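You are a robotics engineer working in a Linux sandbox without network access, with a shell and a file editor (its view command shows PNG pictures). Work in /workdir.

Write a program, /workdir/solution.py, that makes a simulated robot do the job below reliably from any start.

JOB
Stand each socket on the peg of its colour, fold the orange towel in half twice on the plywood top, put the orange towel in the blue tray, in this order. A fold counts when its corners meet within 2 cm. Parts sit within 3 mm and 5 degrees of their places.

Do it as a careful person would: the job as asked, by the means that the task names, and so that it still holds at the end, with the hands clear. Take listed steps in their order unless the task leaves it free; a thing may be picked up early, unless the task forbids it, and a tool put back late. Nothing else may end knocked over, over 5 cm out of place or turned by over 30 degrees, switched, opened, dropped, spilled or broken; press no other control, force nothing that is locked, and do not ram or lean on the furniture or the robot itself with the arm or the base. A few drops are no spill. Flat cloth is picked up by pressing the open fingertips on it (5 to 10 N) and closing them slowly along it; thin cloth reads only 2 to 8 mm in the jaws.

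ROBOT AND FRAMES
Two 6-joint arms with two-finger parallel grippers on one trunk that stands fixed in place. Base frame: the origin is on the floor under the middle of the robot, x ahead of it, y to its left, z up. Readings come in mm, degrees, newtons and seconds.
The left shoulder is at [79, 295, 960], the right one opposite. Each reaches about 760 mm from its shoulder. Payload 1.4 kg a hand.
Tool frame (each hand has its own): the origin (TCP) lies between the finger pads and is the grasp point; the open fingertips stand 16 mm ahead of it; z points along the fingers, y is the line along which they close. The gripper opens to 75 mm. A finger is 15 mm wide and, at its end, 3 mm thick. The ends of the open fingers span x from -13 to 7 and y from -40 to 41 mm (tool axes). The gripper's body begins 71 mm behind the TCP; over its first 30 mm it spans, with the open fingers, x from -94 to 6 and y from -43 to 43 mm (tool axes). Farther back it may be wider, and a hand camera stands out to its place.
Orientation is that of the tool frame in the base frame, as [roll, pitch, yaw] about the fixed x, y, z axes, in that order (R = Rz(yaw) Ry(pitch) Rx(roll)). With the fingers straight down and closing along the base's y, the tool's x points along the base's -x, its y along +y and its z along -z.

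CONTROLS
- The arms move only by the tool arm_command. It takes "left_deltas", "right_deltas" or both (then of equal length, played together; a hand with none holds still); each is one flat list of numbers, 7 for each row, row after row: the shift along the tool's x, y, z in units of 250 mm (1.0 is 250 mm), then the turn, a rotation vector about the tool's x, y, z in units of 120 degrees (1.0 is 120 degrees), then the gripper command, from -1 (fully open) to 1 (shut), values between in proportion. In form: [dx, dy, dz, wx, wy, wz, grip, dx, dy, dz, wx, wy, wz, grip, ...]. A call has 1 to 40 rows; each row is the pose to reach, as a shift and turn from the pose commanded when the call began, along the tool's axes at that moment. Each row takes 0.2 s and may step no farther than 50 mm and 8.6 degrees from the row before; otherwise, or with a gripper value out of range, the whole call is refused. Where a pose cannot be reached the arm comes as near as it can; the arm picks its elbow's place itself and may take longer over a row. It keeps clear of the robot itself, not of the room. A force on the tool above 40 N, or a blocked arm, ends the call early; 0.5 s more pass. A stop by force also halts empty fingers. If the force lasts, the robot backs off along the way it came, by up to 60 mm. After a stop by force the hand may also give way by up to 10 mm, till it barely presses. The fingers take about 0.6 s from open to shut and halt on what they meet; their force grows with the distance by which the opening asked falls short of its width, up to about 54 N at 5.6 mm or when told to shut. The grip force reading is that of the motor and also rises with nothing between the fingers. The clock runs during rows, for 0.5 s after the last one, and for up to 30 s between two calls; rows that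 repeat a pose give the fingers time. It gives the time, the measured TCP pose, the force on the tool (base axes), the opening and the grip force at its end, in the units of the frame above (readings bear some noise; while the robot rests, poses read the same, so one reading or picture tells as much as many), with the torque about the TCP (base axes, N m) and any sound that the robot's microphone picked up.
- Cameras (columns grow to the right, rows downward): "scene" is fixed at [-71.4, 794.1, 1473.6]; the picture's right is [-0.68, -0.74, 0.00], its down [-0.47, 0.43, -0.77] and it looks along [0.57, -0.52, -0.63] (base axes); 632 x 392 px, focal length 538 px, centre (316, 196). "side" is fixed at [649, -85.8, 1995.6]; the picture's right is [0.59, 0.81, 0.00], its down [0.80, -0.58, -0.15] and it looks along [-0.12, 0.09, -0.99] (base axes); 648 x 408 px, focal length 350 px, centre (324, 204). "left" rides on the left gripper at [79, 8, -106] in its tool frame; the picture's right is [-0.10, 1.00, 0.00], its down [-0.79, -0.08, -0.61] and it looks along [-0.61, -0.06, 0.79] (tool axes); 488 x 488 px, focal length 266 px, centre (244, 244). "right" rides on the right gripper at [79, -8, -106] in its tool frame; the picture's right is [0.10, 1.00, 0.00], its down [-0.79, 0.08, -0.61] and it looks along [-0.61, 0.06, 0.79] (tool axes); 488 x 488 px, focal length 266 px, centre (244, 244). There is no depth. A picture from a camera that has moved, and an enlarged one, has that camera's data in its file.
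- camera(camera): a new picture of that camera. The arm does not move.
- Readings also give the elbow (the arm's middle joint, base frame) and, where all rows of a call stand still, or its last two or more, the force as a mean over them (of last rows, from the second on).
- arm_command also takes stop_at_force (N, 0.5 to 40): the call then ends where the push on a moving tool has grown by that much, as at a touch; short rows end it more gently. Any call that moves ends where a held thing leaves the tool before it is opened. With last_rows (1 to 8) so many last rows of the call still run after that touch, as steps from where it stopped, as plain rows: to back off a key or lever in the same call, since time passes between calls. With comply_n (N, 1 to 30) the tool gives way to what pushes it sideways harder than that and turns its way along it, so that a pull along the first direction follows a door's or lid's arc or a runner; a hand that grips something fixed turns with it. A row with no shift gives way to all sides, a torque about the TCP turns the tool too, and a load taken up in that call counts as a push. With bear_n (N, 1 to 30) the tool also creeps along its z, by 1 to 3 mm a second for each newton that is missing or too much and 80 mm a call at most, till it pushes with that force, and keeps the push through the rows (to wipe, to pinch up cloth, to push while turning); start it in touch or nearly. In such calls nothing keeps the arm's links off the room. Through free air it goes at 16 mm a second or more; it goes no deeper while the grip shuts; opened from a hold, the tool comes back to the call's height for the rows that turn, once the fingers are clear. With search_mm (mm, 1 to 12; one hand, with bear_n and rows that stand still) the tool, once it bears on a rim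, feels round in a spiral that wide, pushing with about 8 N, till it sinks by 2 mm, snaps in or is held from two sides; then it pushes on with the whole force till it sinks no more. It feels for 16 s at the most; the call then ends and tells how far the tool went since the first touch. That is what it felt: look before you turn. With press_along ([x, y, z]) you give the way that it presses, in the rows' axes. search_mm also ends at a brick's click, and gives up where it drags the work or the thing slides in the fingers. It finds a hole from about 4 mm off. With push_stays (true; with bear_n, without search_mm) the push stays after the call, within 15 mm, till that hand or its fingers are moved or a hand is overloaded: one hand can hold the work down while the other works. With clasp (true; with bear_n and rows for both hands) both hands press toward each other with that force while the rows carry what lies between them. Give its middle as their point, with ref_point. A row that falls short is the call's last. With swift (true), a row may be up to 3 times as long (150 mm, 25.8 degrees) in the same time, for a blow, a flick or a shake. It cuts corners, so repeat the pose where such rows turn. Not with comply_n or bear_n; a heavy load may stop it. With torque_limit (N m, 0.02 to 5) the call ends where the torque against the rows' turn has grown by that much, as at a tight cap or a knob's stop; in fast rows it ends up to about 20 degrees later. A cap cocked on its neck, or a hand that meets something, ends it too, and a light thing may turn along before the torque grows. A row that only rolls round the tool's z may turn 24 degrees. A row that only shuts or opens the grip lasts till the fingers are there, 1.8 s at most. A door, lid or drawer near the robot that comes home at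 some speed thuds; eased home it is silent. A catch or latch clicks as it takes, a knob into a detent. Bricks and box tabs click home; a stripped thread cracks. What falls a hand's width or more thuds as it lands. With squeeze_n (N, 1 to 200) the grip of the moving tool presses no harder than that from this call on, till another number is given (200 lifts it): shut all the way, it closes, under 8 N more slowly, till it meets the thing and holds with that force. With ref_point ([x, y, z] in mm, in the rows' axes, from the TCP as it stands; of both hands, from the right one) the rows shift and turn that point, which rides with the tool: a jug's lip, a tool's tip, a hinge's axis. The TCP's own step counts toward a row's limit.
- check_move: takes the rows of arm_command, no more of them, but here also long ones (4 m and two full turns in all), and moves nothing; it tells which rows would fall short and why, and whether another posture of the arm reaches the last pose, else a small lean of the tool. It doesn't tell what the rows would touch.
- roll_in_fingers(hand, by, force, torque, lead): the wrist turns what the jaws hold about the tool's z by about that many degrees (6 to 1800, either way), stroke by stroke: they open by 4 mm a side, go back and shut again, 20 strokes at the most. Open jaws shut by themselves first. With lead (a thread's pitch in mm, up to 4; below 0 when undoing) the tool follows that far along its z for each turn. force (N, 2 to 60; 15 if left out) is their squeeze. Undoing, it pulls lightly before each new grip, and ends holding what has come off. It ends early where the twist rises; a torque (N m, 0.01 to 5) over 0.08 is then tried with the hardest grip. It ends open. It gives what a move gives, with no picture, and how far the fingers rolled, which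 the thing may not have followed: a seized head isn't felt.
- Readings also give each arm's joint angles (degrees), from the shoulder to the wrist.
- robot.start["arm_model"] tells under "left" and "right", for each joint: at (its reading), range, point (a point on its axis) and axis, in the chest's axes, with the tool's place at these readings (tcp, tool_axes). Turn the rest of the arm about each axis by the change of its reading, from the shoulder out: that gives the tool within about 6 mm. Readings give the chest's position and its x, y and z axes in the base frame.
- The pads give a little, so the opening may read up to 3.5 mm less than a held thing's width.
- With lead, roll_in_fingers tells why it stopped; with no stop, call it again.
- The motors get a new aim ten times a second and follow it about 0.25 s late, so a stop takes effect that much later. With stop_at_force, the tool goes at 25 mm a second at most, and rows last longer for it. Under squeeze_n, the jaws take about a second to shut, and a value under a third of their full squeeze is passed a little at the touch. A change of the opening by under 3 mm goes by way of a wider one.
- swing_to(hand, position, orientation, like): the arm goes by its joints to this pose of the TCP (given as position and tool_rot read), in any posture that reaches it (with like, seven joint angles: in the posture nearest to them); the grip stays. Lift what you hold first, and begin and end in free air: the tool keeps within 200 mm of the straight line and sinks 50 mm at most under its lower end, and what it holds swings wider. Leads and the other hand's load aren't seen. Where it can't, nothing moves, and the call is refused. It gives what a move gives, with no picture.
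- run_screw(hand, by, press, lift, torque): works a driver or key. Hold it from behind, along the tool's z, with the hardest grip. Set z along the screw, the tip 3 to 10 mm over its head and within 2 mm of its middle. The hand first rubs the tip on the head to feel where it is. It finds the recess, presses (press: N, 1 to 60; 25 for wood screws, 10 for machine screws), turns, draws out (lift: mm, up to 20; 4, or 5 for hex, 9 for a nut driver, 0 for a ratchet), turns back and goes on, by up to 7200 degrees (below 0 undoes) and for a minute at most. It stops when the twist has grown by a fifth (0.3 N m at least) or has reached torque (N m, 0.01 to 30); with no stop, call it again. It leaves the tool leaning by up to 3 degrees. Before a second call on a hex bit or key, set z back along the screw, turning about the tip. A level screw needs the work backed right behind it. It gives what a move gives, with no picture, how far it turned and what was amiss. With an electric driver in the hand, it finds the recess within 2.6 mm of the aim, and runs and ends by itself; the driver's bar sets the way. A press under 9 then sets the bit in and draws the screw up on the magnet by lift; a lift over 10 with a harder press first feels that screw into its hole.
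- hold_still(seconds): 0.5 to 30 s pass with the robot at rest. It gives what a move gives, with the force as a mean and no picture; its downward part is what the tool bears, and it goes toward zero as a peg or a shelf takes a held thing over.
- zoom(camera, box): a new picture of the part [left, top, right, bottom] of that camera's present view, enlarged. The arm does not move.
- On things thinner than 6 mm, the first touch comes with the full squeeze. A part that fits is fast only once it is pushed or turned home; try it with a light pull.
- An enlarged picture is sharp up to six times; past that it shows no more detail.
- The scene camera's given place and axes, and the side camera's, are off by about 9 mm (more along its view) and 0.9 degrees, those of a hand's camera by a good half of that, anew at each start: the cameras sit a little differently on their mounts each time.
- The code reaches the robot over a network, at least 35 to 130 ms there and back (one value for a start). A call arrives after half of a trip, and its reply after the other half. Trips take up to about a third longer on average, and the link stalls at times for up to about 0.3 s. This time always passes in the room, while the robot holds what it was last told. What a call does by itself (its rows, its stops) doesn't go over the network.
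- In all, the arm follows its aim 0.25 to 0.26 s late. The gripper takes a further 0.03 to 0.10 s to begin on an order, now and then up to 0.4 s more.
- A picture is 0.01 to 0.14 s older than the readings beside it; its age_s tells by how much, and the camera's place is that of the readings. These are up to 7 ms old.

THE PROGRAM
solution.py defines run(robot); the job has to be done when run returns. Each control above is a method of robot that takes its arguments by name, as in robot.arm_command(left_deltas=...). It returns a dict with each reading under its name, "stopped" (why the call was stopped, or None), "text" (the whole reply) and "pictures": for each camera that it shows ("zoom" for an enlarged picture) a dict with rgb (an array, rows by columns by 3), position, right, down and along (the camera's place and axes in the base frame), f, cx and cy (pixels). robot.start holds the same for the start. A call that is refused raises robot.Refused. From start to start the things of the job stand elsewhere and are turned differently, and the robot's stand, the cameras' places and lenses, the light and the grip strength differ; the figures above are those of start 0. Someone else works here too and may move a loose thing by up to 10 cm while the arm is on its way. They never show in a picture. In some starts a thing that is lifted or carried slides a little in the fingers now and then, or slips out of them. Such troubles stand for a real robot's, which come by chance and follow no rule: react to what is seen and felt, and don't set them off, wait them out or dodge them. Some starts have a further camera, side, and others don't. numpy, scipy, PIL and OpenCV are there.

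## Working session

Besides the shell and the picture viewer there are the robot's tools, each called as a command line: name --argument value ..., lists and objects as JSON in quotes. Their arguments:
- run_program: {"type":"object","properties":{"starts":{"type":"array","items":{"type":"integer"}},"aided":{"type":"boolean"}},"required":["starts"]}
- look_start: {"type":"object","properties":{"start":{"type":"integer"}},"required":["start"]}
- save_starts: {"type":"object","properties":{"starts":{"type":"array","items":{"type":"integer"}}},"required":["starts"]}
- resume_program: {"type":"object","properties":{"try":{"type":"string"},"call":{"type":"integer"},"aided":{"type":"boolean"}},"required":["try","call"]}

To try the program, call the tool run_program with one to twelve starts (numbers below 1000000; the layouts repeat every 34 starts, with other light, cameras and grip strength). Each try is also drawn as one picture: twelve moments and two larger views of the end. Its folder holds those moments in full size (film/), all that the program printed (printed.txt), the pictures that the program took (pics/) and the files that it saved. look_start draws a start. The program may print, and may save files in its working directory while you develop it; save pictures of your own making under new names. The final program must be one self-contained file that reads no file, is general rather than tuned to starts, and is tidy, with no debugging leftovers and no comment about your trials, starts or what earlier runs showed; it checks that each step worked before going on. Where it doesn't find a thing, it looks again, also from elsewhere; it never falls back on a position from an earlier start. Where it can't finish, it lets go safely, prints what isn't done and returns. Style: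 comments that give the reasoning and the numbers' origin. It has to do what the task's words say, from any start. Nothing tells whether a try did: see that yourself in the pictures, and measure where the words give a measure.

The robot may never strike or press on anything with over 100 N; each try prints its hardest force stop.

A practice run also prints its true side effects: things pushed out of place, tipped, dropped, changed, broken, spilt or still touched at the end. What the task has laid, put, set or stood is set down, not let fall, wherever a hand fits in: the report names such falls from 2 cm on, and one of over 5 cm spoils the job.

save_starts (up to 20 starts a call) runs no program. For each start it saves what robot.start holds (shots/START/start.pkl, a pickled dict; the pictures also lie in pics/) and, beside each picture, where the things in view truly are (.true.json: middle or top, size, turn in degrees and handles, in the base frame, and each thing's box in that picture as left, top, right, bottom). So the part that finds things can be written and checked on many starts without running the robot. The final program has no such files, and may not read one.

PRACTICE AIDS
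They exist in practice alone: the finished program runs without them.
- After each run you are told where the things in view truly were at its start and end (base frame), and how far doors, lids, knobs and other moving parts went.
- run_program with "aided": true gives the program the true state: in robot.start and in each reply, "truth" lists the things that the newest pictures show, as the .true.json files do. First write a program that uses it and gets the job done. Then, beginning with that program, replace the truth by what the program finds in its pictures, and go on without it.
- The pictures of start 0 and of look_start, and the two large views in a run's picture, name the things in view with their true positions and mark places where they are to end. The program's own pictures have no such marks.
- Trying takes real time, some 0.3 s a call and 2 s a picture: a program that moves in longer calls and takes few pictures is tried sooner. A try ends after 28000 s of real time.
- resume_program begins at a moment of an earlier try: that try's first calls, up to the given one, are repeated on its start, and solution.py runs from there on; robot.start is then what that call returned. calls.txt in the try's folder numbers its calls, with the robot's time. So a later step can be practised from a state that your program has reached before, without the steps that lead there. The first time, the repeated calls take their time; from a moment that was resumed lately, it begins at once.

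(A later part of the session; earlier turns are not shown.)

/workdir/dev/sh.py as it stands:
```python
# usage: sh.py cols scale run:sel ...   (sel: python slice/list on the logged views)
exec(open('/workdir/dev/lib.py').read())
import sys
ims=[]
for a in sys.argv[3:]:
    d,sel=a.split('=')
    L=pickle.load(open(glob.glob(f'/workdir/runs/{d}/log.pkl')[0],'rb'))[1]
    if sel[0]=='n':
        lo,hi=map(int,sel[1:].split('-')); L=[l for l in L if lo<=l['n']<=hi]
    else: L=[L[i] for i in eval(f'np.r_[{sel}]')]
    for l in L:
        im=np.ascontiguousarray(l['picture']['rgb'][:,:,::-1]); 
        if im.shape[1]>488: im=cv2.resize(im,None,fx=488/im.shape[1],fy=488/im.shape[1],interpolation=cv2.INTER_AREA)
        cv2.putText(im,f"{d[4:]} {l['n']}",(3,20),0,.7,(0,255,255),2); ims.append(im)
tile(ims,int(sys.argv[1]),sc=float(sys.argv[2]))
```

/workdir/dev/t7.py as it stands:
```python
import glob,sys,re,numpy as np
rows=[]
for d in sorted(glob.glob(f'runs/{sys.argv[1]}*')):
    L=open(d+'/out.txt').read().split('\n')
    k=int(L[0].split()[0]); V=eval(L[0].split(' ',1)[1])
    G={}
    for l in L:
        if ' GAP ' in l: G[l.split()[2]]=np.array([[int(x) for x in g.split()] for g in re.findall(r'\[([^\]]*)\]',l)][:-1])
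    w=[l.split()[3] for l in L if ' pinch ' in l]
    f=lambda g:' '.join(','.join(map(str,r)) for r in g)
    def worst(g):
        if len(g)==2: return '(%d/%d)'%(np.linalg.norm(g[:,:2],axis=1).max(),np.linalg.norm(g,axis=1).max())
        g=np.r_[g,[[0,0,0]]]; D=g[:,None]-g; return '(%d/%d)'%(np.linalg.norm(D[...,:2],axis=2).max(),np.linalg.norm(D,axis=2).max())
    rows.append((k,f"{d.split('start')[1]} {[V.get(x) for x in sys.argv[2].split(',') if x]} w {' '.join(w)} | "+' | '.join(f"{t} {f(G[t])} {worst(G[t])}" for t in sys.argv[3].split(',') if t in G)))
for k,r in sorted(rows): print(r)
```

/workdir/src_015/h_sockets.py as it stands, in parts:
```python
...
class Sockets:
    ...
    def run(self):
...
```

run_program --starts '[98,99,100,101,102,103,104,105,106,107,108,109]' --aided true

```text
start 98: the program ran to its end; ended at 766 s after 434 calls; force stops 1, the hardest at 40 N; side effects: none; picture: runs/016_start98/film.png
truly, at the start (base frame, mm): orange banded socket middle [518.0, 356.0, 754.0], turned 124.0 degrees; purple banded socket middle [478.0, 170.0, 754.0], turned -9.0 degrees; yellow banded socket middle [392.0, 391.0, 754.0], turned 153.0 degrees; green banded socket middle [468.0, 113.0, 754.0], turned 100.0 degrees; blue banded socket middle [544.0, 290.0, 754.0], turned -159.0 degrees; red banded socket middle [513.0, 500.0, 754.0], turned -94.0 degrees; white banded socket middle [475.0, 297.0, 754.0], turned -9.0 degrees; orange towel middle [580.0, -85.0, 736.0], its own corners [[400.0, 79.0, 736.0], [445.0, -288.0, 736.0], [760.0, -250.0, 736.0], [714.0, 117.0, 736.0]], 99% lying open; plywood top top [630.0, -70.0, 735.0], turned -90.0 degrees; blue tray top [672.0, -467.0, 739.0], turned -77.0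 degrees
truly, at the end (base frame, mm): orange banded socket middle [604.0, 378.0, 766.0], turned 124.0 degrees; purple banded socket middle [604.0, 344.0, 766.0], turned 12.0 degrees; yellow banded socket middle [604.0, 308.0, 766.0], turned 137.0 degrees; green banded socket middle [605.0, 272.0, 766.0], turned 121.0 degrees; blue banded socket middle [604.0, 234.0, 766.0], turned -162.0 degrees; red banded socket middle [605.0, 195.0, 766.0], turned -116.0 degrees; white banded socket middle [604.0, 152.0, 766.0], turned -23.0 degrees; orange towel middle [497.0, -407.0, 742.0], its own corners [[554.0, -309.0, 738.0], [549.0, -304.0, 738.0], [549.0, -303.0, 744.0], [555.0, -316.0, 736.0]], 24% lying open; plywood top top [630.0, -70.0, 735.0], turned -90.0 degrees; blue tray top [714.0, -469.0, 739.0], turned -82.0 degrees; blue tray middle [714.0, -469.0, 750.0], turned -82.0 degrees

start 99: the program ran to its end; ended at 429 s after 285 calls; force stops 0; side effects: none; picture: runs/016_start99/film.png
truly, at the start (base frame, mm): orange banded socket middle [445.0, 84.0, 754.0], turned -158.0 degrees; purple banded socket middle [404.0, 274.0, 754.0], turned -34.0 degrees; yellow banded socket middle [453.0, 198.0, 754.0], turned -175.0 degrees; green banded socket middle [453.0, 311.0, 754.0], turned 16.0 degrees; blue banded socket middle [352.0, 329.0, 754.0], turned -91.0 degrees; red banded socket middle [459.0, 262.0, 754.0], turned 76.0 degrees; white banded socket middle [375.0, 172.0, 754.0], turned 19.0 degrees; orange towel middle [530.0, -135.0, 736.0], its own corners [[350.0, 29.0, 736.0], [394.0, -338.0, 736.0], [710.0, -300.0, 736.0], [664.0, 67.0, 736.0]], 99% lying open; plywood top top [580.0, -120.0, 735.0], turned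 -90.0 degrees; blue tray top [500.0, -510.0, 739.0], turned -79.0 degrees; socket set leaflet middle [734.0, 285.0, 868.0], turned -90.0 degrees
truly, at the end (base frame, mm): orange banded socket middle [554.0, 329.0, 766.0], turned -138.0 degrees; purple banded socket middle [555.0, 295.0, 766.0], turned -30.0 degrees; yellow banded socket middle [553.0, 259.0, 766.0], turned -165.0 degrees; green banded socket middle [554.0, 223.0, 766.0], turned 10.0 degrees; blue banded socket middle [555.0, 184.0, 766.0], turned -105.0 degrees; red banded socket middle [554.0, 145.0, 766.0], turned 69.0 degrees; white banded socket middle [553.0, 102.0, 766.0], turned 20.0 degrees; orange towel middle [516.0, -522.0, 743.0], its own corners [[591.0, -430.0, 742.0], [584.0, -427.0, 743.0], [592.0, -446.0, 749.0], [586.0, -422.0, 740.0]], 26% lying open; plywood top top [580.0, -120.0, 735.0], turned -90.0 degrees; blue tray top [500.0, -510.0, 739.0], turned -79.0 degrees; blue tray middle [500.0, -510.0, 750.0], turned -79.0 degrees

start 100: the program ran to its end; ended at 444 s after 312 calls; force stops 0; side effects: none; picture: runs/016_start100/film.png
truly, at the start (base frame, mm): orange banded socket middle [349.0, 224.0, 754.0], turned 126.0 degrees; purple banded socket middle [421.0, 323.0, 754.0], turned -10.0 degrees; yellow banded socket middle [499.0, 489.0, 754.0], turned -129.0 degrees; green banded socket middle [334.0, 471.0, 754.0], turned 85.0 degrees; blue banded socket middle [437.0, 208.0, 754.0], turned -47.0 degrees; red banded socket middle [373.0, 378.0, 754.0], turned 50.0 degrees; white banded socket middle [373.0, 285.0, 754.0], turned -17.0 degrees; orange towel middle [480.0, -35.0, 736.0], its own corners [[300.0, 129.0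, 736.0], [345.0, -238.0, 736.0], [660.0, -200.0, 736.0], [614.0, 168.0, 736.0]], 99% lying open; plywood top top [530.0, -20.0, 735.0], turned -90.0 degrees; blue tray top [577.0, -395.0, 739.0], turned -79.0 degrees; socket set leaflet middle [684.0, 385.0, 868.0], turned -90.0 degrees
truly, at the end (base frame, mm): orange banded socket middle [504.0, 430.0, 766.0], turned 160.0 degrees; purple banded socket middle [505.0, 395.0, 766.0], turned -1.0 degrees; yellow banded socket middle [504.0, 360.0, 766.0], turned -136.0 degrees; green banded socket middle [504.0, 322.0, 766.0], turned 40.0 degrees; blue banded socket middle [504.0, 285.0, 766.0], turned -35.0 degrees; red banded socket middle [504.0, 245.0, 766.0], turned 31.0 degrees; white banded socket middle [505.0, 202.0, 766.0], turned -27.0 degrees; orange towel middle [588.0, -400.0, 743.0], its own corners [[669.0, -314.0, 741.0], [664.0, -311.0, 742.0], [663.0, -315.0, 753.0], [669.0, -317.0, 740.0]], 26% lying open; plywood top top [530.0, -20.0, 735.0], turned -90.0 degrees; blue tray top [577.0, -395.0, 739.0], turned -79.0 degrees; blue tray middle [577.0, -395.0, 750.0], turned -79.0 degrees; socket set leaflet middle [684.0, 385.0, 868.0], turned -90.0 degrees

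start 101: the program ran to its end; ended at 428 s after 287 calls; force stops 0; side effects: none; picture: runs/016_start101/film.png
truly, at the start (base frame, mm): orange banded socket middle [352.0, 437.0, 754.0], turned -166.0 degrees; purple banded socket middle [416.0, 259.0, 754.0], turned -177.0 degrees; yellow banded socket middle [390.0, 311.0, 754.0], turned 178.0 degrees; green banded socket middle [456.0, 426.0, 754.0], turned 55.0 degrees; blue banded socket middle [364.0, 218.0, 754.0], turned -103.0 degrees; red banded socket middle [541.0, 609.0, 754.0], turned 51.0 degrees; white banded socket middle [372.0, 371.0, 754.0], turned 24.0 degrees; orange towel middle [530.0, 15.0, 736.0], its own corners [[350.0, 179.0, 736.0], [395.0, -188.0, 736.0], [710.0, -150.0, 736.0], [664.0, 217.0, 736.0]], 99% lying open; plywood top top [580.0, 30.0, 735.0], turned -90.0 degrees; blue tray top [506.0, -380.0, 739.0], turned -88.0 degrees
truly, at the end (base frame, mm): orange banded socket middle [553.0, 479.0, 766.0], turned -164.0 degrees; purple banded socket middle [554.0, 446.0, 766.0], turned -155.0 degrees; yellow banded socket middle [554.0, 409.0, 766.0], turned -171.0 degrees; green banded socket middle [554.0, 373.0, 766.0], turned 46.0 degrees; blue banded socket middle [554.0, 334.0, 766.0], turned -83.0 degrees; red banded socket middle [554.0, 295.0, 766.0], turned 20.0 degrees; white banded socket middle [554.0, 252.0, 766.0], turned 5.0 degrees; orange towel middle [502.0, -394.0, 743.0], its own corners [[578.0, -302.0, 743.0], [572.0, -299.0, 744.0], [574.0, -316.0, 747.0], [576.0, -299.0, 740.0]], 26% lying open; plywood top top [580.0, 30.0, 735.0], turned -90.0 degrees; blue tray top [506.0, -380.0, 739.0], turned -88.0 degrees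; blue tray middle [506.0, -380.0, 750.0], turned -88.0 degrees; lid middle [605.0, -790.0, 814.0], turned -85.0 degrees

start 102: the program ran to its end; ended at 442 s after 292 calls; force stops 0; side effects: none; picture: runs/016_start102/film.png
truly, at the start (base frame, mm): orange banded socket middle [354.0, 391.0, 754.0], turned 40.0 degrees; purple banded socket middle [463.0, 305.0, 754.0], turned -70.0 degrees; yellow banded socket middle [406.0, 165.0, 754.0], turned 175.0 degrees; green banded socket middle [435.0, 350.0, 754.0], turned -17.0 degrees; blue banded socket middle [372.0, 215.0, 754.0], turned 150.0 degrees; red banded socket middle [399.0, 481.0, 754.0], turned -172.0 degrees; white banded socket middle [436.0, 412.0, 754.0], turned -25.0 degrees; orange towel middle [530.0, -35.0, 736.0], its own corners [[350.0, 129.0, 736.0], [395.0, -238.0, 736.0], [710.0, -200.0, 736.0], [664.0, 167.0, 736.0]], 99% lying open; plywood top top [580.0, -20.0, 735.0], turned -90.0 degrees; blue tray top [621.0, -439.0, 739.0], turned -87.0 degrees
truly, at the end (base frame, mm): orange banded socket middle [555.0, 429.0, 766.0], turned 38.0 degrees; purple banded socket middle [554.0, 394.0, 766.0], turned -60.0 degrees; yellow banded socket middle [554.0, 359.0, 766.0], turned -156.0 degrees; green banded socket middle [554.0, 322.0, 766.0], turned -22.0 degrees; blue banded socket middle [554.0, 284.0, 766.0], turned 167.0 degrees; red banded socket middle [554.0, 245.0, 766.0], turned 154.0 degrees; white banded socket middle [553.0, 202.0, 766.0], turned -52.0 degrees; orange towel middle [628.0, -454.0, 745.0], its own corners [[709.0, -353.0, 743.0], [700.0, -371.0, 743.0], [698.0, -404.0, 745.0], [707.0, -355.0, 740.0]], 27% lying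 open; plywood top top [580.0, -20.0, 735.0], turned -90.0 degrees; blue tray top [621.0, -439.0, 739.0], turned -87.0 degrees; blue tray middle [621.0, -439.0, 750.0], turned -87.0 degrees; lid middle [605.0, -840.0, 814.0], turned -85.0 degrees

start 103: the program ran to its end; ended at 447 s after 291 calls; force stops 0; side effects: none; picture: runs/016_start103/film.png
truly, at the start (base frame, mm): orange banded socket middle [438.0, 337.0, 754.0], turned -89.0 degrees; purple banded socket middle [406.0, 266.0, 754.0], turned 160.0 degrees; yellow banded socket middle [514.0, 394.0, 754.0], turned -169.0 degrees; green banded socket middle [535.0, 225.0, 754.0], turned -122.0 degrees; blue banded socket middle [474.0, 550.0, 754.0], turned 178.0 degrees; red banded socket middle [522.0, 310.0, 754.0], turned -94.0 degrees; white banded socket middle [530.0, 502.0, 754.0], turned -23.0 degrees; orange towel middle [580.0, 15.0, 736.0], its own corners [[400.0, 179.0, 736.0], [445.0, -188.0, 736.0], [760.0, -150.0, 736.0], [714.0, 217.0, 736.0]], 99% lying open; plywood top top [630.0, 30.0, 735.0], turned -90.0 degrees; blue tray top [576.0, -365.0, 739.0], turned -92.0 degrees
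truly, at the end (base frame, mm): orange banded socket middle [604.0, 480.0, 766.0], turned -76.0 degrees; purple banded socket middle [603.0, 444.0, 766.0], turned -179.0 degrees; yellow banded socket middle [604.0, 408.0, 766.0], turned -162.0 degrees; green banded socket middle [603.0, 372.0, 766.0], turned -105.0 degrees; blue banded socket middle [604.0, 335.0, 766.0], turned 150.0 degrees; red banded socket middle [605.0, 295.0, 766.0], turned -92.0 degrees; white banded socket middle [604.0, 252.0, 766.0], turned -51.0 degrees; orange towel middle [567.0, -371.0, 744.0], its own corners [[657.0, -293.0, 742.0], [652.0, -293.0, 744.0], [647.0, -298.0, 750.0], [657.0, -294.0, 740.0]], 25% lying open; plywood top top [630.0, 30.0, 735.0], turned -90.0 degrees; blue tray top [576.0, -365.0, 739.0], turned -92.0 degrees; blue tray middle [576.0, -365.0, 750.0], turned -92.0 degrees

start 104: the program ran to its end; ended at 437 s after 281 calls; force stops 0; side effects: none; picture: runs/016_start104/film.png
truly, at the start (base frame, mm): orange banded socket middle [388.0, 375.0, 754.0], turned 93.0 degrees; purple banded socket middle [527.0, 425.0, 754.0], turned -3.0 degrees; yellow banded socket middle [383.0, 291.0, 754.0], turned -177.0 degrees; green banded socket middle [458.0, 490.0, 754.0], turned 8.0 degrees; blue banded socket middle [427.0, 203.0, 754.0], turned -83.0 degrees; red banded socket middle [462.0, 424.0, 754.0], turned -93.0 degrees; white banded socket middle [469.0, 318.0, 754.0], turned -150.0 degrees; orange towel middle [563.0, 11.0, 736.0], its own corners [[383.0, 175.0, 736.0], [428.0, -192.0, 736.0], [744.0, -154.0, 736.0], [697.0, 214.0, 736.0]], 99% lying open; plywood top top [630.0, 30.0, 735.0], turned -90.0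 degrees; blue tray top [523.0, -377.0, 739.0], turned -92.0 degrees
truly, at the end (base frame, mm): orange banded socket middle [604.0, 479.0, 766.0], turned 99.0 degrees; purple banded socket middle [604.0, 445.0, 766.0], turned -2.0 degrees; yellow banded socket middle [605.0, 409.0, 766.0], turned -165.0 degrees; green banded socket middle [604.0, 372.0, 766.0], turned -11.0 degrees; blue banded socket middle [605.0, 334.0, 766.0], turned -71.0 degrees; red banded socket middle [604.0, 295.0, 766.0], turned -111.0 degrees; white banded socket middle [603.0, 252.0, 766.0], turned -156.0 degrees; orange towel middle [521.0, -378.0, 743.0], its own corners [[605.0, -293.0, 742.0], [602.0, -292.0, 743.0], [606.0, -313.0, 747.0], [604.0, -292.0, 740.0]], 27% lying open; plywood top top [630.0, 30.0, 735.0], turned -90.0 degrees; blue tray top [523.0, -377.0, 739.0], turned -92.0 degrees; blue tray middle [523.0, -377.0, 750.0], turned -92.0 degrees

start 105: the program ran to its end; ended at 388 s after 276 calls; force stops 0; side effects: none; picture: runs/016_start105/film.png
truly, at the start (base frame, mm): orange banded socket middle [325.0, 280.0, 754.0], turned -61.0 degrees; purple banded socket middle [420.0, 410.0, 754.0], turned 162.0 degrees; yellow banded socket middle [353.0, 348.0, 754.0], turned -1.0 degrees; green banded socket middle [430.0, 209.0, 754.0], turned -9.0 degrees; blue banded socket middle [347.0, 504.0, 754.0], turned 27.0 degrees; red banded socket middle [337.0, 167.0, 754.0], turned -95.0 degrees; white banded socket middle [443.0, 497.0, 754.0], turned 82.0 degrees; orange towel middle [480.0, -35.0, 736.0], its own corners [[300.0, 129.0, 736.0], [345.0, -238.0, 736.0], [660.0, -200.0, 736.0], [614.0, 167.0, 736.0]],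 99% lying open; plywood top top [530.0, -20.0, 735.0], turned -90.0 degrees; blue tray top [501.0, -416.0, 739.0], turned -107.0 degrees; socket set leaflet middle [684.0, 385.0, 868.0], turned -90.0 degrees
truly, at the end (base frame, mm): orange banded socket middle [504.0, 429.0, 766.0], turned -41.0 degrees; purple banded socket middle [504.0, 395.0, 766.0], turned 156.0 degrees; yellow banded socket middle [503.0, 359.0, 766.0], turned -3.0 degrees; green banded socket middle [504.0, 322.0, 766.0], turned 6.0 degrees; blue banded socket middle [505.0, 284.0, 766.0], turned -9.0 degrees; red banded socket middle [505.0, 245.0, 766.0], turned -77.0 degrees; white banded socket middle [504.0, 202.0, 766.0], turned 42.0 degrees; orange towel middle [496.0, -413.0, 743.0], its own corners [[599.0, -349.0, 742.0], [591.0, -344.0, 743.0], [595.0, -374.0, 744.0], [597.0, -349.0, 740.0]], 26% lying open; plywood top top [530.0, -20.0, 735.0], turned -90.0 degrees; blue tray top [501.0, -416.0, 739.0], turned -107.0 degrees; blue tray middle [501.0, -416.0, 750.0], turned -107.0 degrees; socket set leaflet middle [684.0, 385.0, 868.0], turned -90.0 degrees

start 106: the program ran to its end; ended at 437 s after 299 calls; force stops 0; side effects: none; picture: runs/016_start106/film.png
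truly, at the start (base frame, mm): orange banded socket middle [489.0, 423.0, 754.0], turned -162.0 degrees; purple banded socket middle [463.0, 214.0, 754.0], turned -61.0 degrees; yellow banded socket middle [515.0, 231.0, 754.0], turned 33.0 degrees; green banded socket middle [427.0, 420.0, 754.0], turned -121.0 degrees; blue banded socket middle [504.0, 359.0, 754.0], turned 17.0 degrees; red banded socket middle [505.0, 489.0, 754.0], turned 119.0 degrees; white banded socket middle [417.0, 343.0, 754.0], turned 33.0 degrees; orange towel middle [580.0, 15.0, 736.0], its own corners [[400.0, 179.0, 736.0], [445.0, -188.0, 736.0], [760.0, -150.0, 736.0], [714.0, 217.0, 736.0]], 99% lying open; plywood top top [630.0, 30.0, 735.0], turned -90.0 degrees; blue tray top [571.0, -385.0, 739.0], turned -104.0 degrees
truly, at the end (base frame, mm): orange banded socket middle [605.0, 479.0, 766.0], turned -160.0 degrees; purple banded socket middle [603.0, 445.0, 766.0], turned -33.0 degrees; yellow banded socket middle [604.0, 409.0, 766.0], turned 52.0 degrees; green banded socket middle [604.0, 373.0, 766.0], turned -133.0 degrees; blue banded socket middle [604.0, 334.0, 766.0], turned 13.0 degrees; red banded socket middle [604.0, 295.0, 766.0], turned 98.0 degrees; white banded socket middle [603.0, 253.0, 766.0], turned 22.0 degrees; orange towel middle [564.0, -393.0, 743.0], its own corners [[665.0, -336.0, 742.0], [668.0, -334.0, 743.0], [666.0, -338.0, 746.0], [665.0, -338.0, 740.0]], 27% lying open; plywood top top [630.0, 30.0, 735.0], turned -90.0 degrees; blue tray top [571.0, -385.0, 739.0], turned -104.0 degrees; blue tray middle [571.0, -385.0, 750.0], turned -104.0 degrees

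start 107: the program ran to its end; ended at 454 s after 290 calls; force stops 0; side effects: none; picture: runs/016_start107/film.png
truly, at the start (base frame, mm): orange banded socket middle [442.0, 241.0, 754.0], turned 121.0 degrees; purple banded socket middle [446.0, 399.0, 754.0], turned -100.0 degrees; yellow banded socket middle [395.0, 208.0, 754.0], turned -178.0 degrees; green banded socket middle [574.0, 497.0, 754.0], turned 84.0 degrees; blue banded socket middle [449.0, 168.0, 754.0], turned 169.0 degrees; red banded socket middle [382.0, 436.0, 754.0], turned -177.0 degrees; white banded socket middle [443.0, 499.0, 754.0], turned 2.0 degrees; orange towel middle [530.0, -35.0, 736.0], its own corners [[350.0, 129.0, 736.0], [395.0, -238.0, 736.0], [710.0, -200.0, 736.0], [664.0, 167.0, 736.0]], 99% lying open; plywood top top [580.0, -20.0, 735.0], turned -90.0 degrees; blue tray top [564.0, -414.0, 739.0], turned -75.0 degrees
truly, at the end (base frame, mm): orange banded socket middle [554.0, 429.0, 766.0], turned 145.0 degrees; purple banded socket middle [554.0, 394.0, 766.0], turned -103.0 degrees; yellow banded socket middle [553.0, 359.0, 766.0], turned -160.0 degrees; green banded socket middle [555.0, 322.0, 766.0], turned 67.0 degrees; blue banded socket middle [554.0, 284.0, 766.0], turned -174.0 degrees; red banded socket middle [554.0, 245.0, 766.0], turned 150.0 degrees; white banded socket middle [554.0, 202.0, 766.0], turned -38.0 degrees; orange towel middle [552.0, -416.0, 743.0], its own corners [[606.0, -302.0, 742.0], [604.0, -319.0, 743.0], [605.0, -323.0, 746.0], [606.0, -304.0, 740.0]], 27% lying open; plywood top top [580.0, -20.0, 735.0], turned -90.0 degrees; blue tray top [564.0, -414.0, 739.0], turned -75.0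 degrees; blue tray middle [564.0, -414.0, 750.0], turned -75.0 degrees

start 108: the program ran to its end; ended at 427 s after 305 calls; force stops 0; side effects: none; picture: runs/016_start108/film.png
truly, at the start (base frame, mm): orange banded socket middle [476.0, 207.0, 754.0], turned 57.0 degrees; purple banded socket middle [467.0, 310.0, 754.0], turned -86.0 degrees; yellow banded socket middle [485.0, 259.0, 754.0], turned 163.0 degrees; green banded socket middle [551.0, 442.0, 754.0], turned 42.0 degrees; blue banded socket middle [402.0, 256.0, 754.0], turned -127.0 degrees; red banded socket middle [530.0, 131.0, 754.0], turned 172.0 degrees; white banded socket middle [433.0, 120.0, 754.0], turned 86.0 degrees; orange towel middle [580.0, -85.0, 736.0], its own corners [[400.0, 79.0, 736.0], [445.0, -288.0, 736.0], [760.0, -250.0, 736.0], [714.0, 117.0, 736.0]], 99% lying open; plywood top top [630.0, -70.0, 735.0], turned -90.0 degrees; blue tray top [539.0, -454.0, 739.0], turned -90.0 degrees
truly, at the end (base frame, mm): orange banded socket middle [605.0, 379.0, 766.0], turned 79.0 degrees; purple banded socket middle [604.0, 344.0, 766.0], turned -79.0 degrees; yellow banded socket middle [604.0, 309.0, 766.0], turned 170.0 degrees; green banded socket middle [604.0, 273.0, 766.0], turned 29.0 degrees; blue banded socket middle [604.0, 235.0, 766.0], turned -126.0 degrees; red banded socket middle [604.0, 195.0, 766.0], turned -178.0 degrees; white banded socket middle [604.0, 152.0, 766.0], turned 95.0 degrees; orange towel middle [544.0, -458.0, 743.0], its own corners [[625.0, -363.0, 742.0], [623.0, -379.0, 743.0], [623.0, -383.0, 746.0], [623.0, -364.0, 740.0]], 26% lying open; plywood top top [630.0, -70.0, 735.0], turned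 -90.0 degrees; blue tray top [539.0, -454.0, 739.0], turned -90.0 degrees; blue tray middle [539.0, -454.0, 750.0], turned -90.0 degrees

start 109: the program ran to its end; ended at 394 s after 271 calls; force stops 0; side effects: none; picture: runs/016_start109/film.png
truly, at the start (base frame, mm): orange banded socket middle [367.0, 231.0, 754.0], turned -172.0 degrees; purple banded socket middle [397.0, 293.0, 754.0], turned -173.0 degrees; yellow banded socket middle [439.0, 382.0, 754.0], turned 86.0 degrees; green banded socket middle [494.0, 340.0, 754.0], turned -60.0 degrees; blue banded socket middle [416.0, 119.0, 754.0], turned -133.0 degrees; red banded socket middle [466.0, 200.0, 754.0], turned -31.0 degrees; white banded socket middle [499.0, 432.0, 754.0], turned 178.0 degrees; orange towel middle [530.0, -135.0, 736.0], its own corners [[350.0, 29.0, 736.0], [395.0, -338.0, 736.0], [710.0, -300.0, 736.0], [664.0, 68.0, 736.0]], 99% lying open; plywood top top [580.0, -120.0, 735.0], turned -90.0 degrees; blue tray top [545.0, -523.0, 739.0], turned -106.0 degrees
truly, at the end (base frame, mm): orange banded socket middle [553.0, 330.0, 766.0], turned -156.0 degrees; purple banded socket middle [555.0, 295.0, 766.0], turned -173.0 degrees; yellow banded socket middle [554.0, 258.0, 766.0], turned 68.0 degrees; green banded socket middle [554.0, 222.0, 766.0], turned -74.0 degrees; blue banded socket middle [554.0, 185.0, 766.0], turned -117.0 degrees; red banded socket middle [554.0, 145.0, 766.0], turned -33.0 degrees; white banded socket middle [553.0, 102.0, 766.0], turned 139.0 degrees; orange towel middle [548.0, -543.0, 743.0], its own corners [[653.0, -485.0, 742.0], [648.0, -482.0, 743.0], [649.0, -503.0, 746.0], [651.0, -481.0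, 740.0]], 27% lying open; plywood top top [580.0, -120.0, 735.0], turned -90.0 degrees; blue tray top [545.0, -523.0, 739.0], turned -106.0 degrees; blue tray middle [545.0, -523.0, 750.0], turned -106.0 degrees; socket set leaflet middle [691.0, 292.0, 868.0], turned -91.0 degrees; lid middle [605.0, -940.0, 814.0], turned -85.0 degrees
```

```bash
cd /workdir && python3 dev/t7.py 016 in1,low1,low2,n2,in2 fold1,fold2,pat; python3 dev/t7.py 016 pat,tilt3,tilt4,gap pinched,end;  sed -n '/ cal /,$p' runs/016_start98/out.txt | cut -c1-170
```

```text
98 [45, 8, 13, 7, 75] w 2.5 2.2 4.7 3.7 0.0 3.1 4.0 | fold1 3,0,2 0,1,7 (3/7) | fold2 2,0,2 -4,3,2 -4,-3,11 (6/12)
99 [55, 8, 13, 12, 75] w 2.3 2.3 5.3 3.4 | fold1 2,0,2 1,0,4 (2/4) | fold2 2,-3,1 -10,5,2 -3,-13,12 (19/21) | pat 2,-3,1 -10,5,2 -3,-12,9 (18/19)
100 [45, 8, 13, 7, 75] w 2.2 2.0 4.0 6.0 | fold1 -1,1,3 0,1,7 (1/7) | fold2 -1,1,1 -7,7,2 -7,1,14 (9/15) | pat -1,2,1 -7,8,2 -7,2,13 (10/14)
101 [55, 8, 9, 12, 75] w 2.2 2.2 5.0 3.1 | fold1 0,1,2 3,3,3 (4/5) | fold2 2,-3,1 -6,3,3 -6,-11,7 (14/14)
102 [45, 8, 9, 7, 75] w 2.2 2.0 5.2 2.8 | fold1 3,1,2 0,-1,7 (3/7) | fold2 2,1,2 -9,-8,3 -9,-41,5 (43/43) | pat 2,1,2 -9,-8,3 -8,-41,5 (43/43)
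103 [55, 8, 9, 12, 75] w 2.2 2.5 7.0 2.8 | fold1 2,-2,1 -2,-1,4 (2/4) | fold2 2,-2,1 -5,5,2 -11,-1,13 (13/17) | pat 2,-2,1 -4,6,2 -10,-1,13 (12/17)
104 [45, 5, 13, 7, 90] w 2.8 2.0 4.5 3.5 | fold1 0,-2,10 1,2,7 (2/10) | fold2 1,-2,1 -2,7,2 0,-7,7 (14/15)
105 [55, 5, 13, 12, 90] w 2.2 2.2 3.7 2.8 | fold1 1,1,2 1,0,4 (1/4) | fold2 1,0,2 -10,10,2 -3,-10,5 (21/21) | pat 1,0,2 -9,10,2 -2,-10,5 (21/21)
106 [45, 5, 13, 7, 90] w 2.2 2.2 5.2 4.0 | fold1 2,-1,2 1,2,6 (2/6) | fold2 1,0,2 2,6,3 1,1,8 (6/8) | pat 1,0,2 2,7,3 1,1,8 (7/8)
107 [55, 5, 9, 12, 90] w 2.6 2.2 4.5 0.0 3.2 | fold1 1,1,2 1,1,3 (1/3) | fold2 1,1,2 -8,-2,3 -8,-7,5 (12/12)
108 [45, 5, 9, 7, 90] w 2.4 2.2 4.6 2.6 | fold1 2,0,3 -2,-1,9 (2/9) | fold2 2,-1,2 -1,0,3 0,-7,5 (7/8) | pat 2,-1,1 -1,0,3 1,-7,5 (7/8)
109 [55, 5, 9, 12, 90] w 2.5 2.2 4.2 3.1 | fold1 3,-2,1 0,1,3 (3/3) | fold2 2,-3,3 -6,0,3 1,-17,4 (18/18) | pat 2,-3,3 -6,0,3 1,-17,4 (18/18)
98 [None, 58, 30, 1] w 2.5 2.2 4.7 3.7 0.0 3.1 4.0 | pinched 1,3,2 -6,7,2 -7,6,9 (9/12) | end -1,7,2 -6,12,2 -6,13,8 (14/16)
99 [(8, 8, 0.5), 48, 30, 1] w 2.3 2.3 5.3 3.4 | pinched 2,-3,1 -10,6,2 -3,-12,9 (19/20) | end 5,-8,2 -2,-5,3 6,-24,9 (24/26)
100 [(8, 22, 0.5), 58, 30, 2.5] w 2.2 2.0 4.0 6.0 | pinched -1,1,1 -7,8,2 -7,1,13 (10/14) | end 0,3,1 -5,6,2 -6,2,13 (7/14)
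101 [None, 48, 0, 2.5] w 2.2 2.2 5.0 3.1 | pinched 1,-3,1 -7,4,3 -6,-10,7 (14/14) | end 2,-3,3 -4,0,4 -2,-17,7 (17/18)
102 [(8, 8, 0.5), 58, 0, 1] w 2.2 2.0 5.2 2.8 | pinched 3,0,2 -8,-8,3 -8,-41,5 (42/42) | end 2,2,3 -7,-16,3 -9,-49,5 (52/52)
103 [(8, 22, 0.5), 48, 0, 1] w 2.2 2.5 7.0 2.8 | pinched 3,-2,1 -4,5,2 -10,-2,13 (13/17) | end 0,1,2 -5,1,4 -10,-4,10 (11/14)
104 [None, 58, 30, 2.5] w 2.8 2.0 4.5 3.5 | pinched 1,-1,1 -3,7,2 0,-7,8 (14/15) | end 1,-1,2 -2,0,3 2,-21,7 (21/22)
105 [(8, 8, 0.5), 48, 30, 2.5] w 2.2 2.2 3.7 2.8 | pinched 1,0,2 -10,10,2 -1,-10,5 (21/22) | end 2,0,2 -6,5,3 -2,-25,4 (30/30)
106 [(8, 22, 0.5), 58, 30, 1] w 2.2 2.2 5.2 4.0 | pinched 1,0,2 3,6,3 2,1,8 (6/8) | end 0,2,2 3,4,3 1,0,6 (5/6)
107 [None, 48, 0, 1] w 2.6 2.2 4.5 0.0 3.2 | pinched 1,1,2 -8,-2,3 -7,-8,5 (12/12) | end 0,2,2 -2,-15,3 -1,-19,6 (21/21)
108 [(8, 8, 0.5), 58, 0, 2.5] w 2.4 2.2 4.6 2.6 | pinched 2,-1,1 -1,0,3 1,-7,5 (7/8) | end 2,1,2 0,-15,3 0,-19,6 (20/20)
109 [(8, 22, 0.5), 48, 0, 2.5] w 2.5 2.2 4.2 3.1 | pinched 3,-3,3 -5,1,3 2,-17,4 (19/19) | end 2,-4,2 -3,-1,3 -2,-22,6 (22/22)
206 cal [1, 3, 3, 3, 4, 1, 1] [-0.   0.   0.1  2.6 -1.8 -0.3 -3.1 -2.6  4.8 -0.1 -0.4 -0.  -0. ] 1.27
214 towel [367. 315. 364. 319.]
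220   at [-0.4 -0.2  2.5]
221   touch [-1.5 -0.3  1.8] -0.34 [ 0.3 -0.5  8.4]
222   pinch left 2.5 [2.2 0.9 1.7]
226   at [ 0.2 -0.2  0.9]
227   touch [-1.  -0.4  0.1] 0.17 [-0.7 -0.5  7.7]
228   pinch right 2.2 [ 1.4  0.6 -0. ]
232   far left 2.5 [-21.6  -6.3   0. ]
233   far right 2.2 [-27.9  -4.2   0. ]
235   far left 2.5 [0.7 0.  0. ]
236   far right 2.2 [0.2 0.2 0. ]
237   laid [-0.1 -0.9 10. ] [ 1.  -0.5  9. ]
238 laid [[501, 101, 744], [490, -256, 743], [547, -268, 736], [554, 105, 736]] 759.0
245 GAP fold1 [3 0 2] [0 1 7] [554 105 736] 0.51 747.0
247 towel [374. 160. 374. 158.]
249   corner [0.1 0.9 3. ]
252   at [-2.8  0.2  0.6]
253   touch [-4.   0.6 -0.4] 3.02 [-0.8 -0.3  8.4]
254   pinch right 4.7 [-5.4  1.3 -0.5]
257   w 4.7
258 raised [[557, 95, 738], [524, -245, 800], [526, -259, 765], [555, 95, 736]] 800.0
259   w 4.7
260 lifted [[558, 61, 738], [526, -227, 909], [531, -246, 875], [555, 62, 736]] 909.0
262   far right 4.7 [2.5 1.2 0. ]
264   far right 4.7 [-1.5 -0.6  0. ]
265   laid [-1.2  0.6 14.9]
266 laid [[558, 62, 738], [532, -9, 771], [538, -5, 755], [555, 62, 736]] 771.0
271 GAP fold2 [2 0 2] [-4  3  2] [-4 -3 11] [555  62 736] 0.26 751.0
273 towel [186. 168. 184. 162.]
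283 tray [ -6.5   7.  -15. ] [263.6 267.2   0. ] 0.09
285 towel [188. 164. 186. 160.]
285 room 80.41
289   at [-0.3 -0.6  0.4]
290 scoop0 58 [-0.7  0.1 -0.1] [ 5.6 -2.5  4.2]
291 scoop1 [-1.2 33.   1.6] [ 2.7 -0.6 -1.5]
294   pinch right 3.7 [-1.5 34.1  0.3]
296 GAP pinched [2 0 2] [-4  2  2] [-4 -3 11] [555  63 736] 0.25 768.0
300 swinging 2.5
303 GAP rim [2 0 2] [-4  3  3] [-5 -2 11] [ 625 -268  736] 0.21 806.0
306   w 3.7
307 swinging 2.25
309 swinging 2.07
324 tray [ -5.7   8.1 -15. ] [264.1 266.7   0. ] 0.34
330 towel [187. 155. 180. 164.]
331 GAP end [0 1 7] [-4  2  6] [-4  1 12] [ 543 -300  741] 0.24 772.0
331 inside [128.8 134.9 -20.5  65.9]
333 towel [187. 155. 182. 164.]
333 room -40.71
339   at [ 1.9 -0.9  2.1]
340 scoop0 40 [ 1.2 -1.3  1. ] [-1.  -0.4 -0.3]
341 scoop1 [-2.7 29.9  6.6] [ 7.1 -4.9 -2.2]
344   pinch right 0.0 [-0.8 31.5  8.9]
349 towel [185. 157. 180. 166.]
349 room -41.89
353   at [-1.9  1.9 -4.3]
354 scoop0 40 [-2.3  1.8 -4.1] [ 6.7 -4.7  3.3]
355 scoop1 [-8.6 34.1 -2.6] [ 4.2 -2.9 -1.4]
358   pinch right 3.1 [-7.7 38.   0.6]
360 GAP pinched [1 1 6] [-5  3  5] [-6  1 13] [ 536 -282  736] 0.23 775.0
365 GAP rim [0 2 2] [-11   5   2] [-12   7   7] [ 494 -262  736] 0.18 803.0
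369   w 3.1
  [374 row 16 (right hand): the force on the tool passed its limit at 40 N (the readings are from after the stop)]
383 tray [ -5.4   8.4 -15. ] [263.5 266.1   0. ] 0.64
389 towel [182. 143. 186. 161.]
390 GAP end [0 2 2] [-6  6  2] [-6  5  9] [ 547 -312  736] 0.24 765.0
390 inside [156.6 134.4  -8.6  53.7]
392 towel [182. 146. 180. 159.]
392 room -45.48
397   at [ 1.5 -0.4 -0.3]
398 scoop0 40 [-0.  -0.5 -2.5] [-1.1  0.2  0.3]
399 scoop1 [-6.1 31.9  1.2] [ 4.1 -2.5 -0.1]
402   pinch right 4.0 [-5.  33.5  3.4]
404 GAP pinched [1 3 2] [-6  7  2] [-7  6  9] [ 546 -312  736] 0.23 775.0
409 GAP rim [-2  6  2] [-12  13   2] [-15  16   7] [ 523 -280  736] 0.17 792.0
413   w 4.0
427 tray [ -5.9   8.9 -15. ] [263.5 266.4   0. ] 0.75
433 towel [187. 142. 178. 159.]
434 GAP end [-1  7  2] [-6 12  2] [-6 13  8] [ 555 -316  736] 0.24 768.0
434 inside [153.  124.7 -16.1  56.4]
Traceback (most recent call last):
  File "solution.py", line 1682, in run
    t=Towel(rig,towel); t.to_tray(t.second_fold(t.first_fold()))
                        ~~~~~~~~~^^^^^^^^^^^^^^^^^^^^^^^^^^^^^^^
  File "solution.py", line 1586, in to_tray
    raise Trouble("the towel does not lie wholly in the tray")
<run_path>.Trouble: the towel does not lie wholly in the tray
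```

```bash
cd /workdir && for s in 99 100 101 102 103 104 105 106 107 108 109; do echo == $s; sed -n '/GAP fold1/,/GAP fold2/p' runs/016_start$s/out.txt | grep "touch\|pinch\|missed\|raised\|laid \[\[\|far" | cut -c1-120; done
```

```text
== 99
216   touch [-1.3  0.6 -0.6] 2.87 [ 1.   0.  13.3]
217   pinch right 5.3 [-3.6  3.9 -0.2]
221 raised [[503, 38, 737], [481, -306, 788], [487, -305, 772], [501, 42, 736]] 790.0
225   far right 4.2 [  4.5 -11.3   0. ]
227   far right 4.2 None
229 laid [[507, 5, 737], [492, -57, 762], [494, -61, 756], [505, 8, 736]] 770.0
== 100
245   touch [-0.4 -0.9  0.6] 1.99 [0.6 0.8 8.9]
246   pinch right 4.0 [-1.8  1.5  1.4]
250 raised [[451, 148, 740], [436, -206, 781], [434, -206, 765], [452, 147, 736]] 788.0
254   far right 4.0 [-1.7 -2.3  0. ]
256   far right 4.0 [0.2 1.2 0. ]
258 laid [[452, 114, 738], [437, 49, 759], [438, 54, 743], [453, 113, 736]] 770.0
== 101
215   touch [-1.2 -1.2 -2.3] 2.12 [ 1.2  1.8 12.7]
216   pinch right 5.0 [-4.2  1.9 -1.6]
220 raised [[503, 189, 737], [479, -157, 789], [483, -155, 775], [501, 192, 736]] 791.0
224   far right 4.7 [  2.8 -11.8   0. ]
226   far right 4.7 [0.6 0.3 0. ]
228 laid [[507, 154, 737], [487, 85, 765], [490, 87, 761], [505, 157, 736]] 776.0
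== 102
212   touch [-0.9  0.1 -2. ] 3.17 [1.1 1.8 8.1]
213   pinch right 5.2 [-2.5  1.6 -2. ]
217 raised [[503, 145, 738], [486, -206, 793], [494, -206, 772], [501, 145, 736]] 793.0
221   far right 4.6 [-3.8  1.   0. ]
223   far right 4.6 None
225 laid [[503, 117, 737], [487, 51, 771], [495, 70, 748], [501, 117, 736]] 779.0
== 103
215   touch [-1.2 -0.1 -2.3] 2.3 [-4.6 -0.8 11.4]
216   pinch right 7.0 [-3.2  4.9 -1.6]
220 raised [[553, 197, 737], [536, -158, 781], [530, -154, 774], [550, 200, 736]] 786.0
224   far right 5.6 [ 1.4 -2.3  0. ]
226   far right 5.6 [-1.1  1.1  0. ]
228 laid [[555, 164, 737], [531, 88, 775], [529, 95, 765], [552, 166, 736]] 780.0
== 104
220   touch [-0.8  0.9 -1.5] 2.01 [2.5 0.4 7.2]
221   pinch right 4.5 [-2.3  3.1 -0.8]
225 raised [[533, 188, 740], [518, -167, 786], [510, -165, 762], [532, 190, 736]] 791.0
229   far right 4.5 [-2.9 -9.4  0. ]
233   far right 4.5 None
235 laid [[535, 153, 737], [515, 76, 760], [517, 82, 745], [534, 155, 736]] 770.0
== 105
201   touch [-1.4  0.4  0.5] 2.1 [ 1.8  2.  12.6]
202   pinch right 3.7 [-2.8  3.5  0.7]
206 raised [[447, 139, 738], [418, -217, 782], [420, -217, 766], [445, 139, 736]] 793.0
210   far right 3.7 [  0.1 -15.5   0. ]
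212   far right 3.7 None
214 laid [[447, 104, 738], [436, 42, 756], [437, 35, 750], [446, 104, 736]] 769.0
== 106
224   touch [-3.   0.3 -0.8] 3.1 [1.9 1.1 8.6]
226   touch [-5.4  2.4 -1.2] 3.8 [ 0.6  0.  10.6]
227   pinch right 5.2 [-5.4  2.6 -1.2]
231 raised [[554, 200, 738], [531, -162, 771], [524, -163, 757], [553, 201, 736]] 790.0
235   far right 5.0 [0.1 2.7 0. ]
237   far right 5.0 [0.5 1.4 0. ]
239 laid [[555, 171, 738], [533, 90, 772], [531, 95, 753], [554, 172, 736]] 787.0
== 107
216   touch [-1.5  0.  -3. ] 2.56 [ 1.   0.2 11.5]
218   touch [-4.  -0.4 -3.3] 3.03 [ 0.3  0.1 13.9]
219   pinch right 4.5 [-4.  -0.4 -3.3]
223 raised [[502, 148, 738], [476, -219, 766], [476, -218, 756], [501, 147, 736]] 784.0
227   far right 4.5 [-4.  -5.3  0. ]
229   far right 4.5 None
231 laid [[503, 112, 738], [482, 33, 765], [485, 35, 744], [502, 111, 736]] 766.0
== 108
229   touch [-0.3  1.9  0.2] 2.21 [-0.4  0.5  7.8]
230   pinch right 4.6 [-1.   4.2  0.6]
234 raised [[557, 99, 739], [530, -262, 780], [525, -265, 760], [556, 99, 736]] 791.0
238   far right 4.3 [-0.1 -3.1  0. ]
240   far right 4.3 None
242 laid [[557, 62, 739], [533, -19, 769], [538, -15, 749], [555, 62, 736]] 769.0
== 109
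200   touch [-4.   0.7 -0.1] 2.15 [ 0.3  0.9 13.3]
201   pinch right 4.2 [-5.1  2.8  0.4]
205 raised [[514, 36, 737], [474, -321, 784], [483, -322, 768], [511, 39, 736]] 793.0
209   far right 4.2 [  0.4 -15.6   0. ]
211   far right 4.2 None
213 laid [[516, 0, 737], [496, -71, 762], [502, -74, 752], [514, 3, 736]] 772.0
```

```bash
cd /workdir && cat > dev/u5.py <<'E'
# pictures between two marks of out.txt: u5.py batch starts from to [extra] cols scale
import sys,subprocess,re
b,starts,a,z,lo,hi,cols,sc=sys.argv[1:9]
args=[]
for s in starts.split(','):
    L=[l for l in open(f'runs/{b}_start{s}/out.txt') if l[0].isdigit()]
    i=next(i for i,l in enumerate(L) if re.search(a,l)); j=next(j for j,l in enumerate(L) if j>=i and re.search(z,l))
    args.append(f'{b}_start{s}=n{int(L[i].split()[0])+int(lo)}-{int(L[j].split()[0])+int(hi)}')
subprocess.run(['python3','dev/sh.py',cols,sc]+args)
E
python3 dev/u5.py 016 106,104,108,99 scoop0 'GAP rim' 0 2 4 0.8; for s in 99 100 101 102 103 104 105 106 107 108 109; do echo == $s; sed -n '/room/,$p' runs/016_start$s/out.txt | grep "scoop\| pinch \|rim\| w " | cut -c1-120; done
```

```text
== 99
260 scoop0 48 [-0.  -0.6  0.8] [-1.2  0.3  1.9]
261 scoop1 [ 0.4 32.9  2.4] [ 4.2 -1.5 -2. ]
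264   pinch right 3.4 [-0.  33.2  3. ]
270 GAP rim [ 5 -6  1] [-3 -3  2] [  6 -16  17] [ 545 -317  736] 0.22 829.0
271   w 3.4
== 100
288 scoop0 58 [-2.3  0.7 -0. ] [-1.9  0.   3.9]
289 scoop1 [-6.3 33.1  2.1] [-1.3 -0.7  0.9]
292   pinch right 6.0 [-4.4 33.6  1.1]
298 GAP rim [-1  2  1] [-6  5  0] [-6  4  7] [ 635 -209  736] 0.21 842.0
299   w 5.5
== 101
248 scoop0 48 [-1.7  0.4 -0.8] [ 1.9 -0.9  3.5]
249 scoop1 [-2.2 33.2  0.6] [-2.9 -1.6  1. ]
252   pinch right 3.1 [ 2.  35.4 -0. ]
258 GAP rim [ 2  3 11] [-3  5 12] [-3 -4 32] [ 576 -216  736] 0.2 823.0
259   w 3.1
== 102
261 scoop0 58 [-4.7  2.4 -2.8] [1.1 0.  3.4]
262 scoop1 [-4.2 36.3 -1.5] [-0.3 -0.8  0.5]
265   pinch right 2.8 [-1.6 37.1 -1.6]
271 GAP rim [3 2 1] [ -5 -15   9] [ -7 -38  39] [ 695 -255  736] 0.21 835.0
272   w 2.6
== 103
263 scoop0 48 [ 0.8 -0.2 -1. ] [-4.5 -0.4  2.4]
264 scoop1 [ 0.5 34.4  4.4] [-4.9 -2.1  1.7]
267   pinch right 2.8 [ 2.7 35.9  4.7]
273 GAP rim [ 2 -1  1] [-3  2  4] [-9 -1  7] [ 661 -190  736] 0.22 821.0
274   w 2.8
== 104
256 scoop0 58 [-0.7  2.  -0.1] [ 1.7 -1.2  3.3]
257 scoop1 [-2.1 36.1  3.4] [-2.8 -1.4  0.6]
260   pinch right 3.5 [ 1.7 38.6  4.8]
266 GAP rim [ 1 -2  1] [-1  0  2] [  5 -20  10] [ 599 -188  736] 0.23 816.0
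267   w 3.5
== 105
248 scoop0 48 [-2.3  1.5  0.5] [-1.2 -0.3  4.2]
249 scoop1 [-0.5 35.4  4.6] [-2.2 -0.9  2.5]
252   pinch right 2.8 [ 3.6 37.7  4.5]
258 GAP rim [ 1 -1  2] [-5  6  2] [  0 -23  13] [ 623 -261  736] 0.23 814.0
259   w 2.8
== 106
274 scoop0 58 [-1.  -1.4 -1.6] [1.2 0.8 3.3]
275 scoop1 [ 3.4 30.5 -0.5] [-2.4 -1.4  2.3]
278   pinch right 4.0 [ 6.  32.1  0.2]
284 GAP rim [1 0 1] [4 3 2] [2 0 5] [ 674 -226  736] 0.22 818.0
285   w 4.0
== 107
251 scoop0 48 [-2.8  0.3 -2.2] [ 0.1 -0.9  3.2]
252 scoop1 [ 0.5 35.5  0.4] [-2.7 -1.5  1.6]
255   pinch right 0.0 [ 1.1 36.3  0.6]
266 scoop0 48 [-1.6 -0.2 -1.8] [1.8 0.2 1.5]
267 scoop1 [-1.2 33.5 -0. ] [-1.6 -2.   1.3]
270   pinch right 3.2 [ 3.3 36.  -0.2]
276 GAP rim [1 2 2] [ -2 -12   3] [  0 -16   8] [ 584 -220  736] 0.22 810.0
277   w 3.2
== 108
277 scoop0 58 [-1.2 -0.5  0.2] [-1.9  0.8  2.7]
278 scoop1 [-1.7 31.6  1.4] [ 1.7 -0.3 -0.9]
281   pinch right 2.6 [-3.3 33.3 -0.1]
287 GAP rim [2 0 2] [  0 -12   3] [  2 -17   7] [ 614 -262  736] 0.22 811.0
288   w 2.4
== 109
242 scoop0 48 [-3.1  1.2  0.2] [ 0.4 -0.3  3.1]
243 scoop1 [-1.8 35.3  1.6] [ 2.8  0.1 -1.3]
246   pinch right 3.1 [-0.9 35.1  1.6]
252 GAP rim [ 2 -4  2] [-3  0  4] [ -1 -16  19] [ 671 -373  736] 0.21 835.0
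253   w 3.1
```

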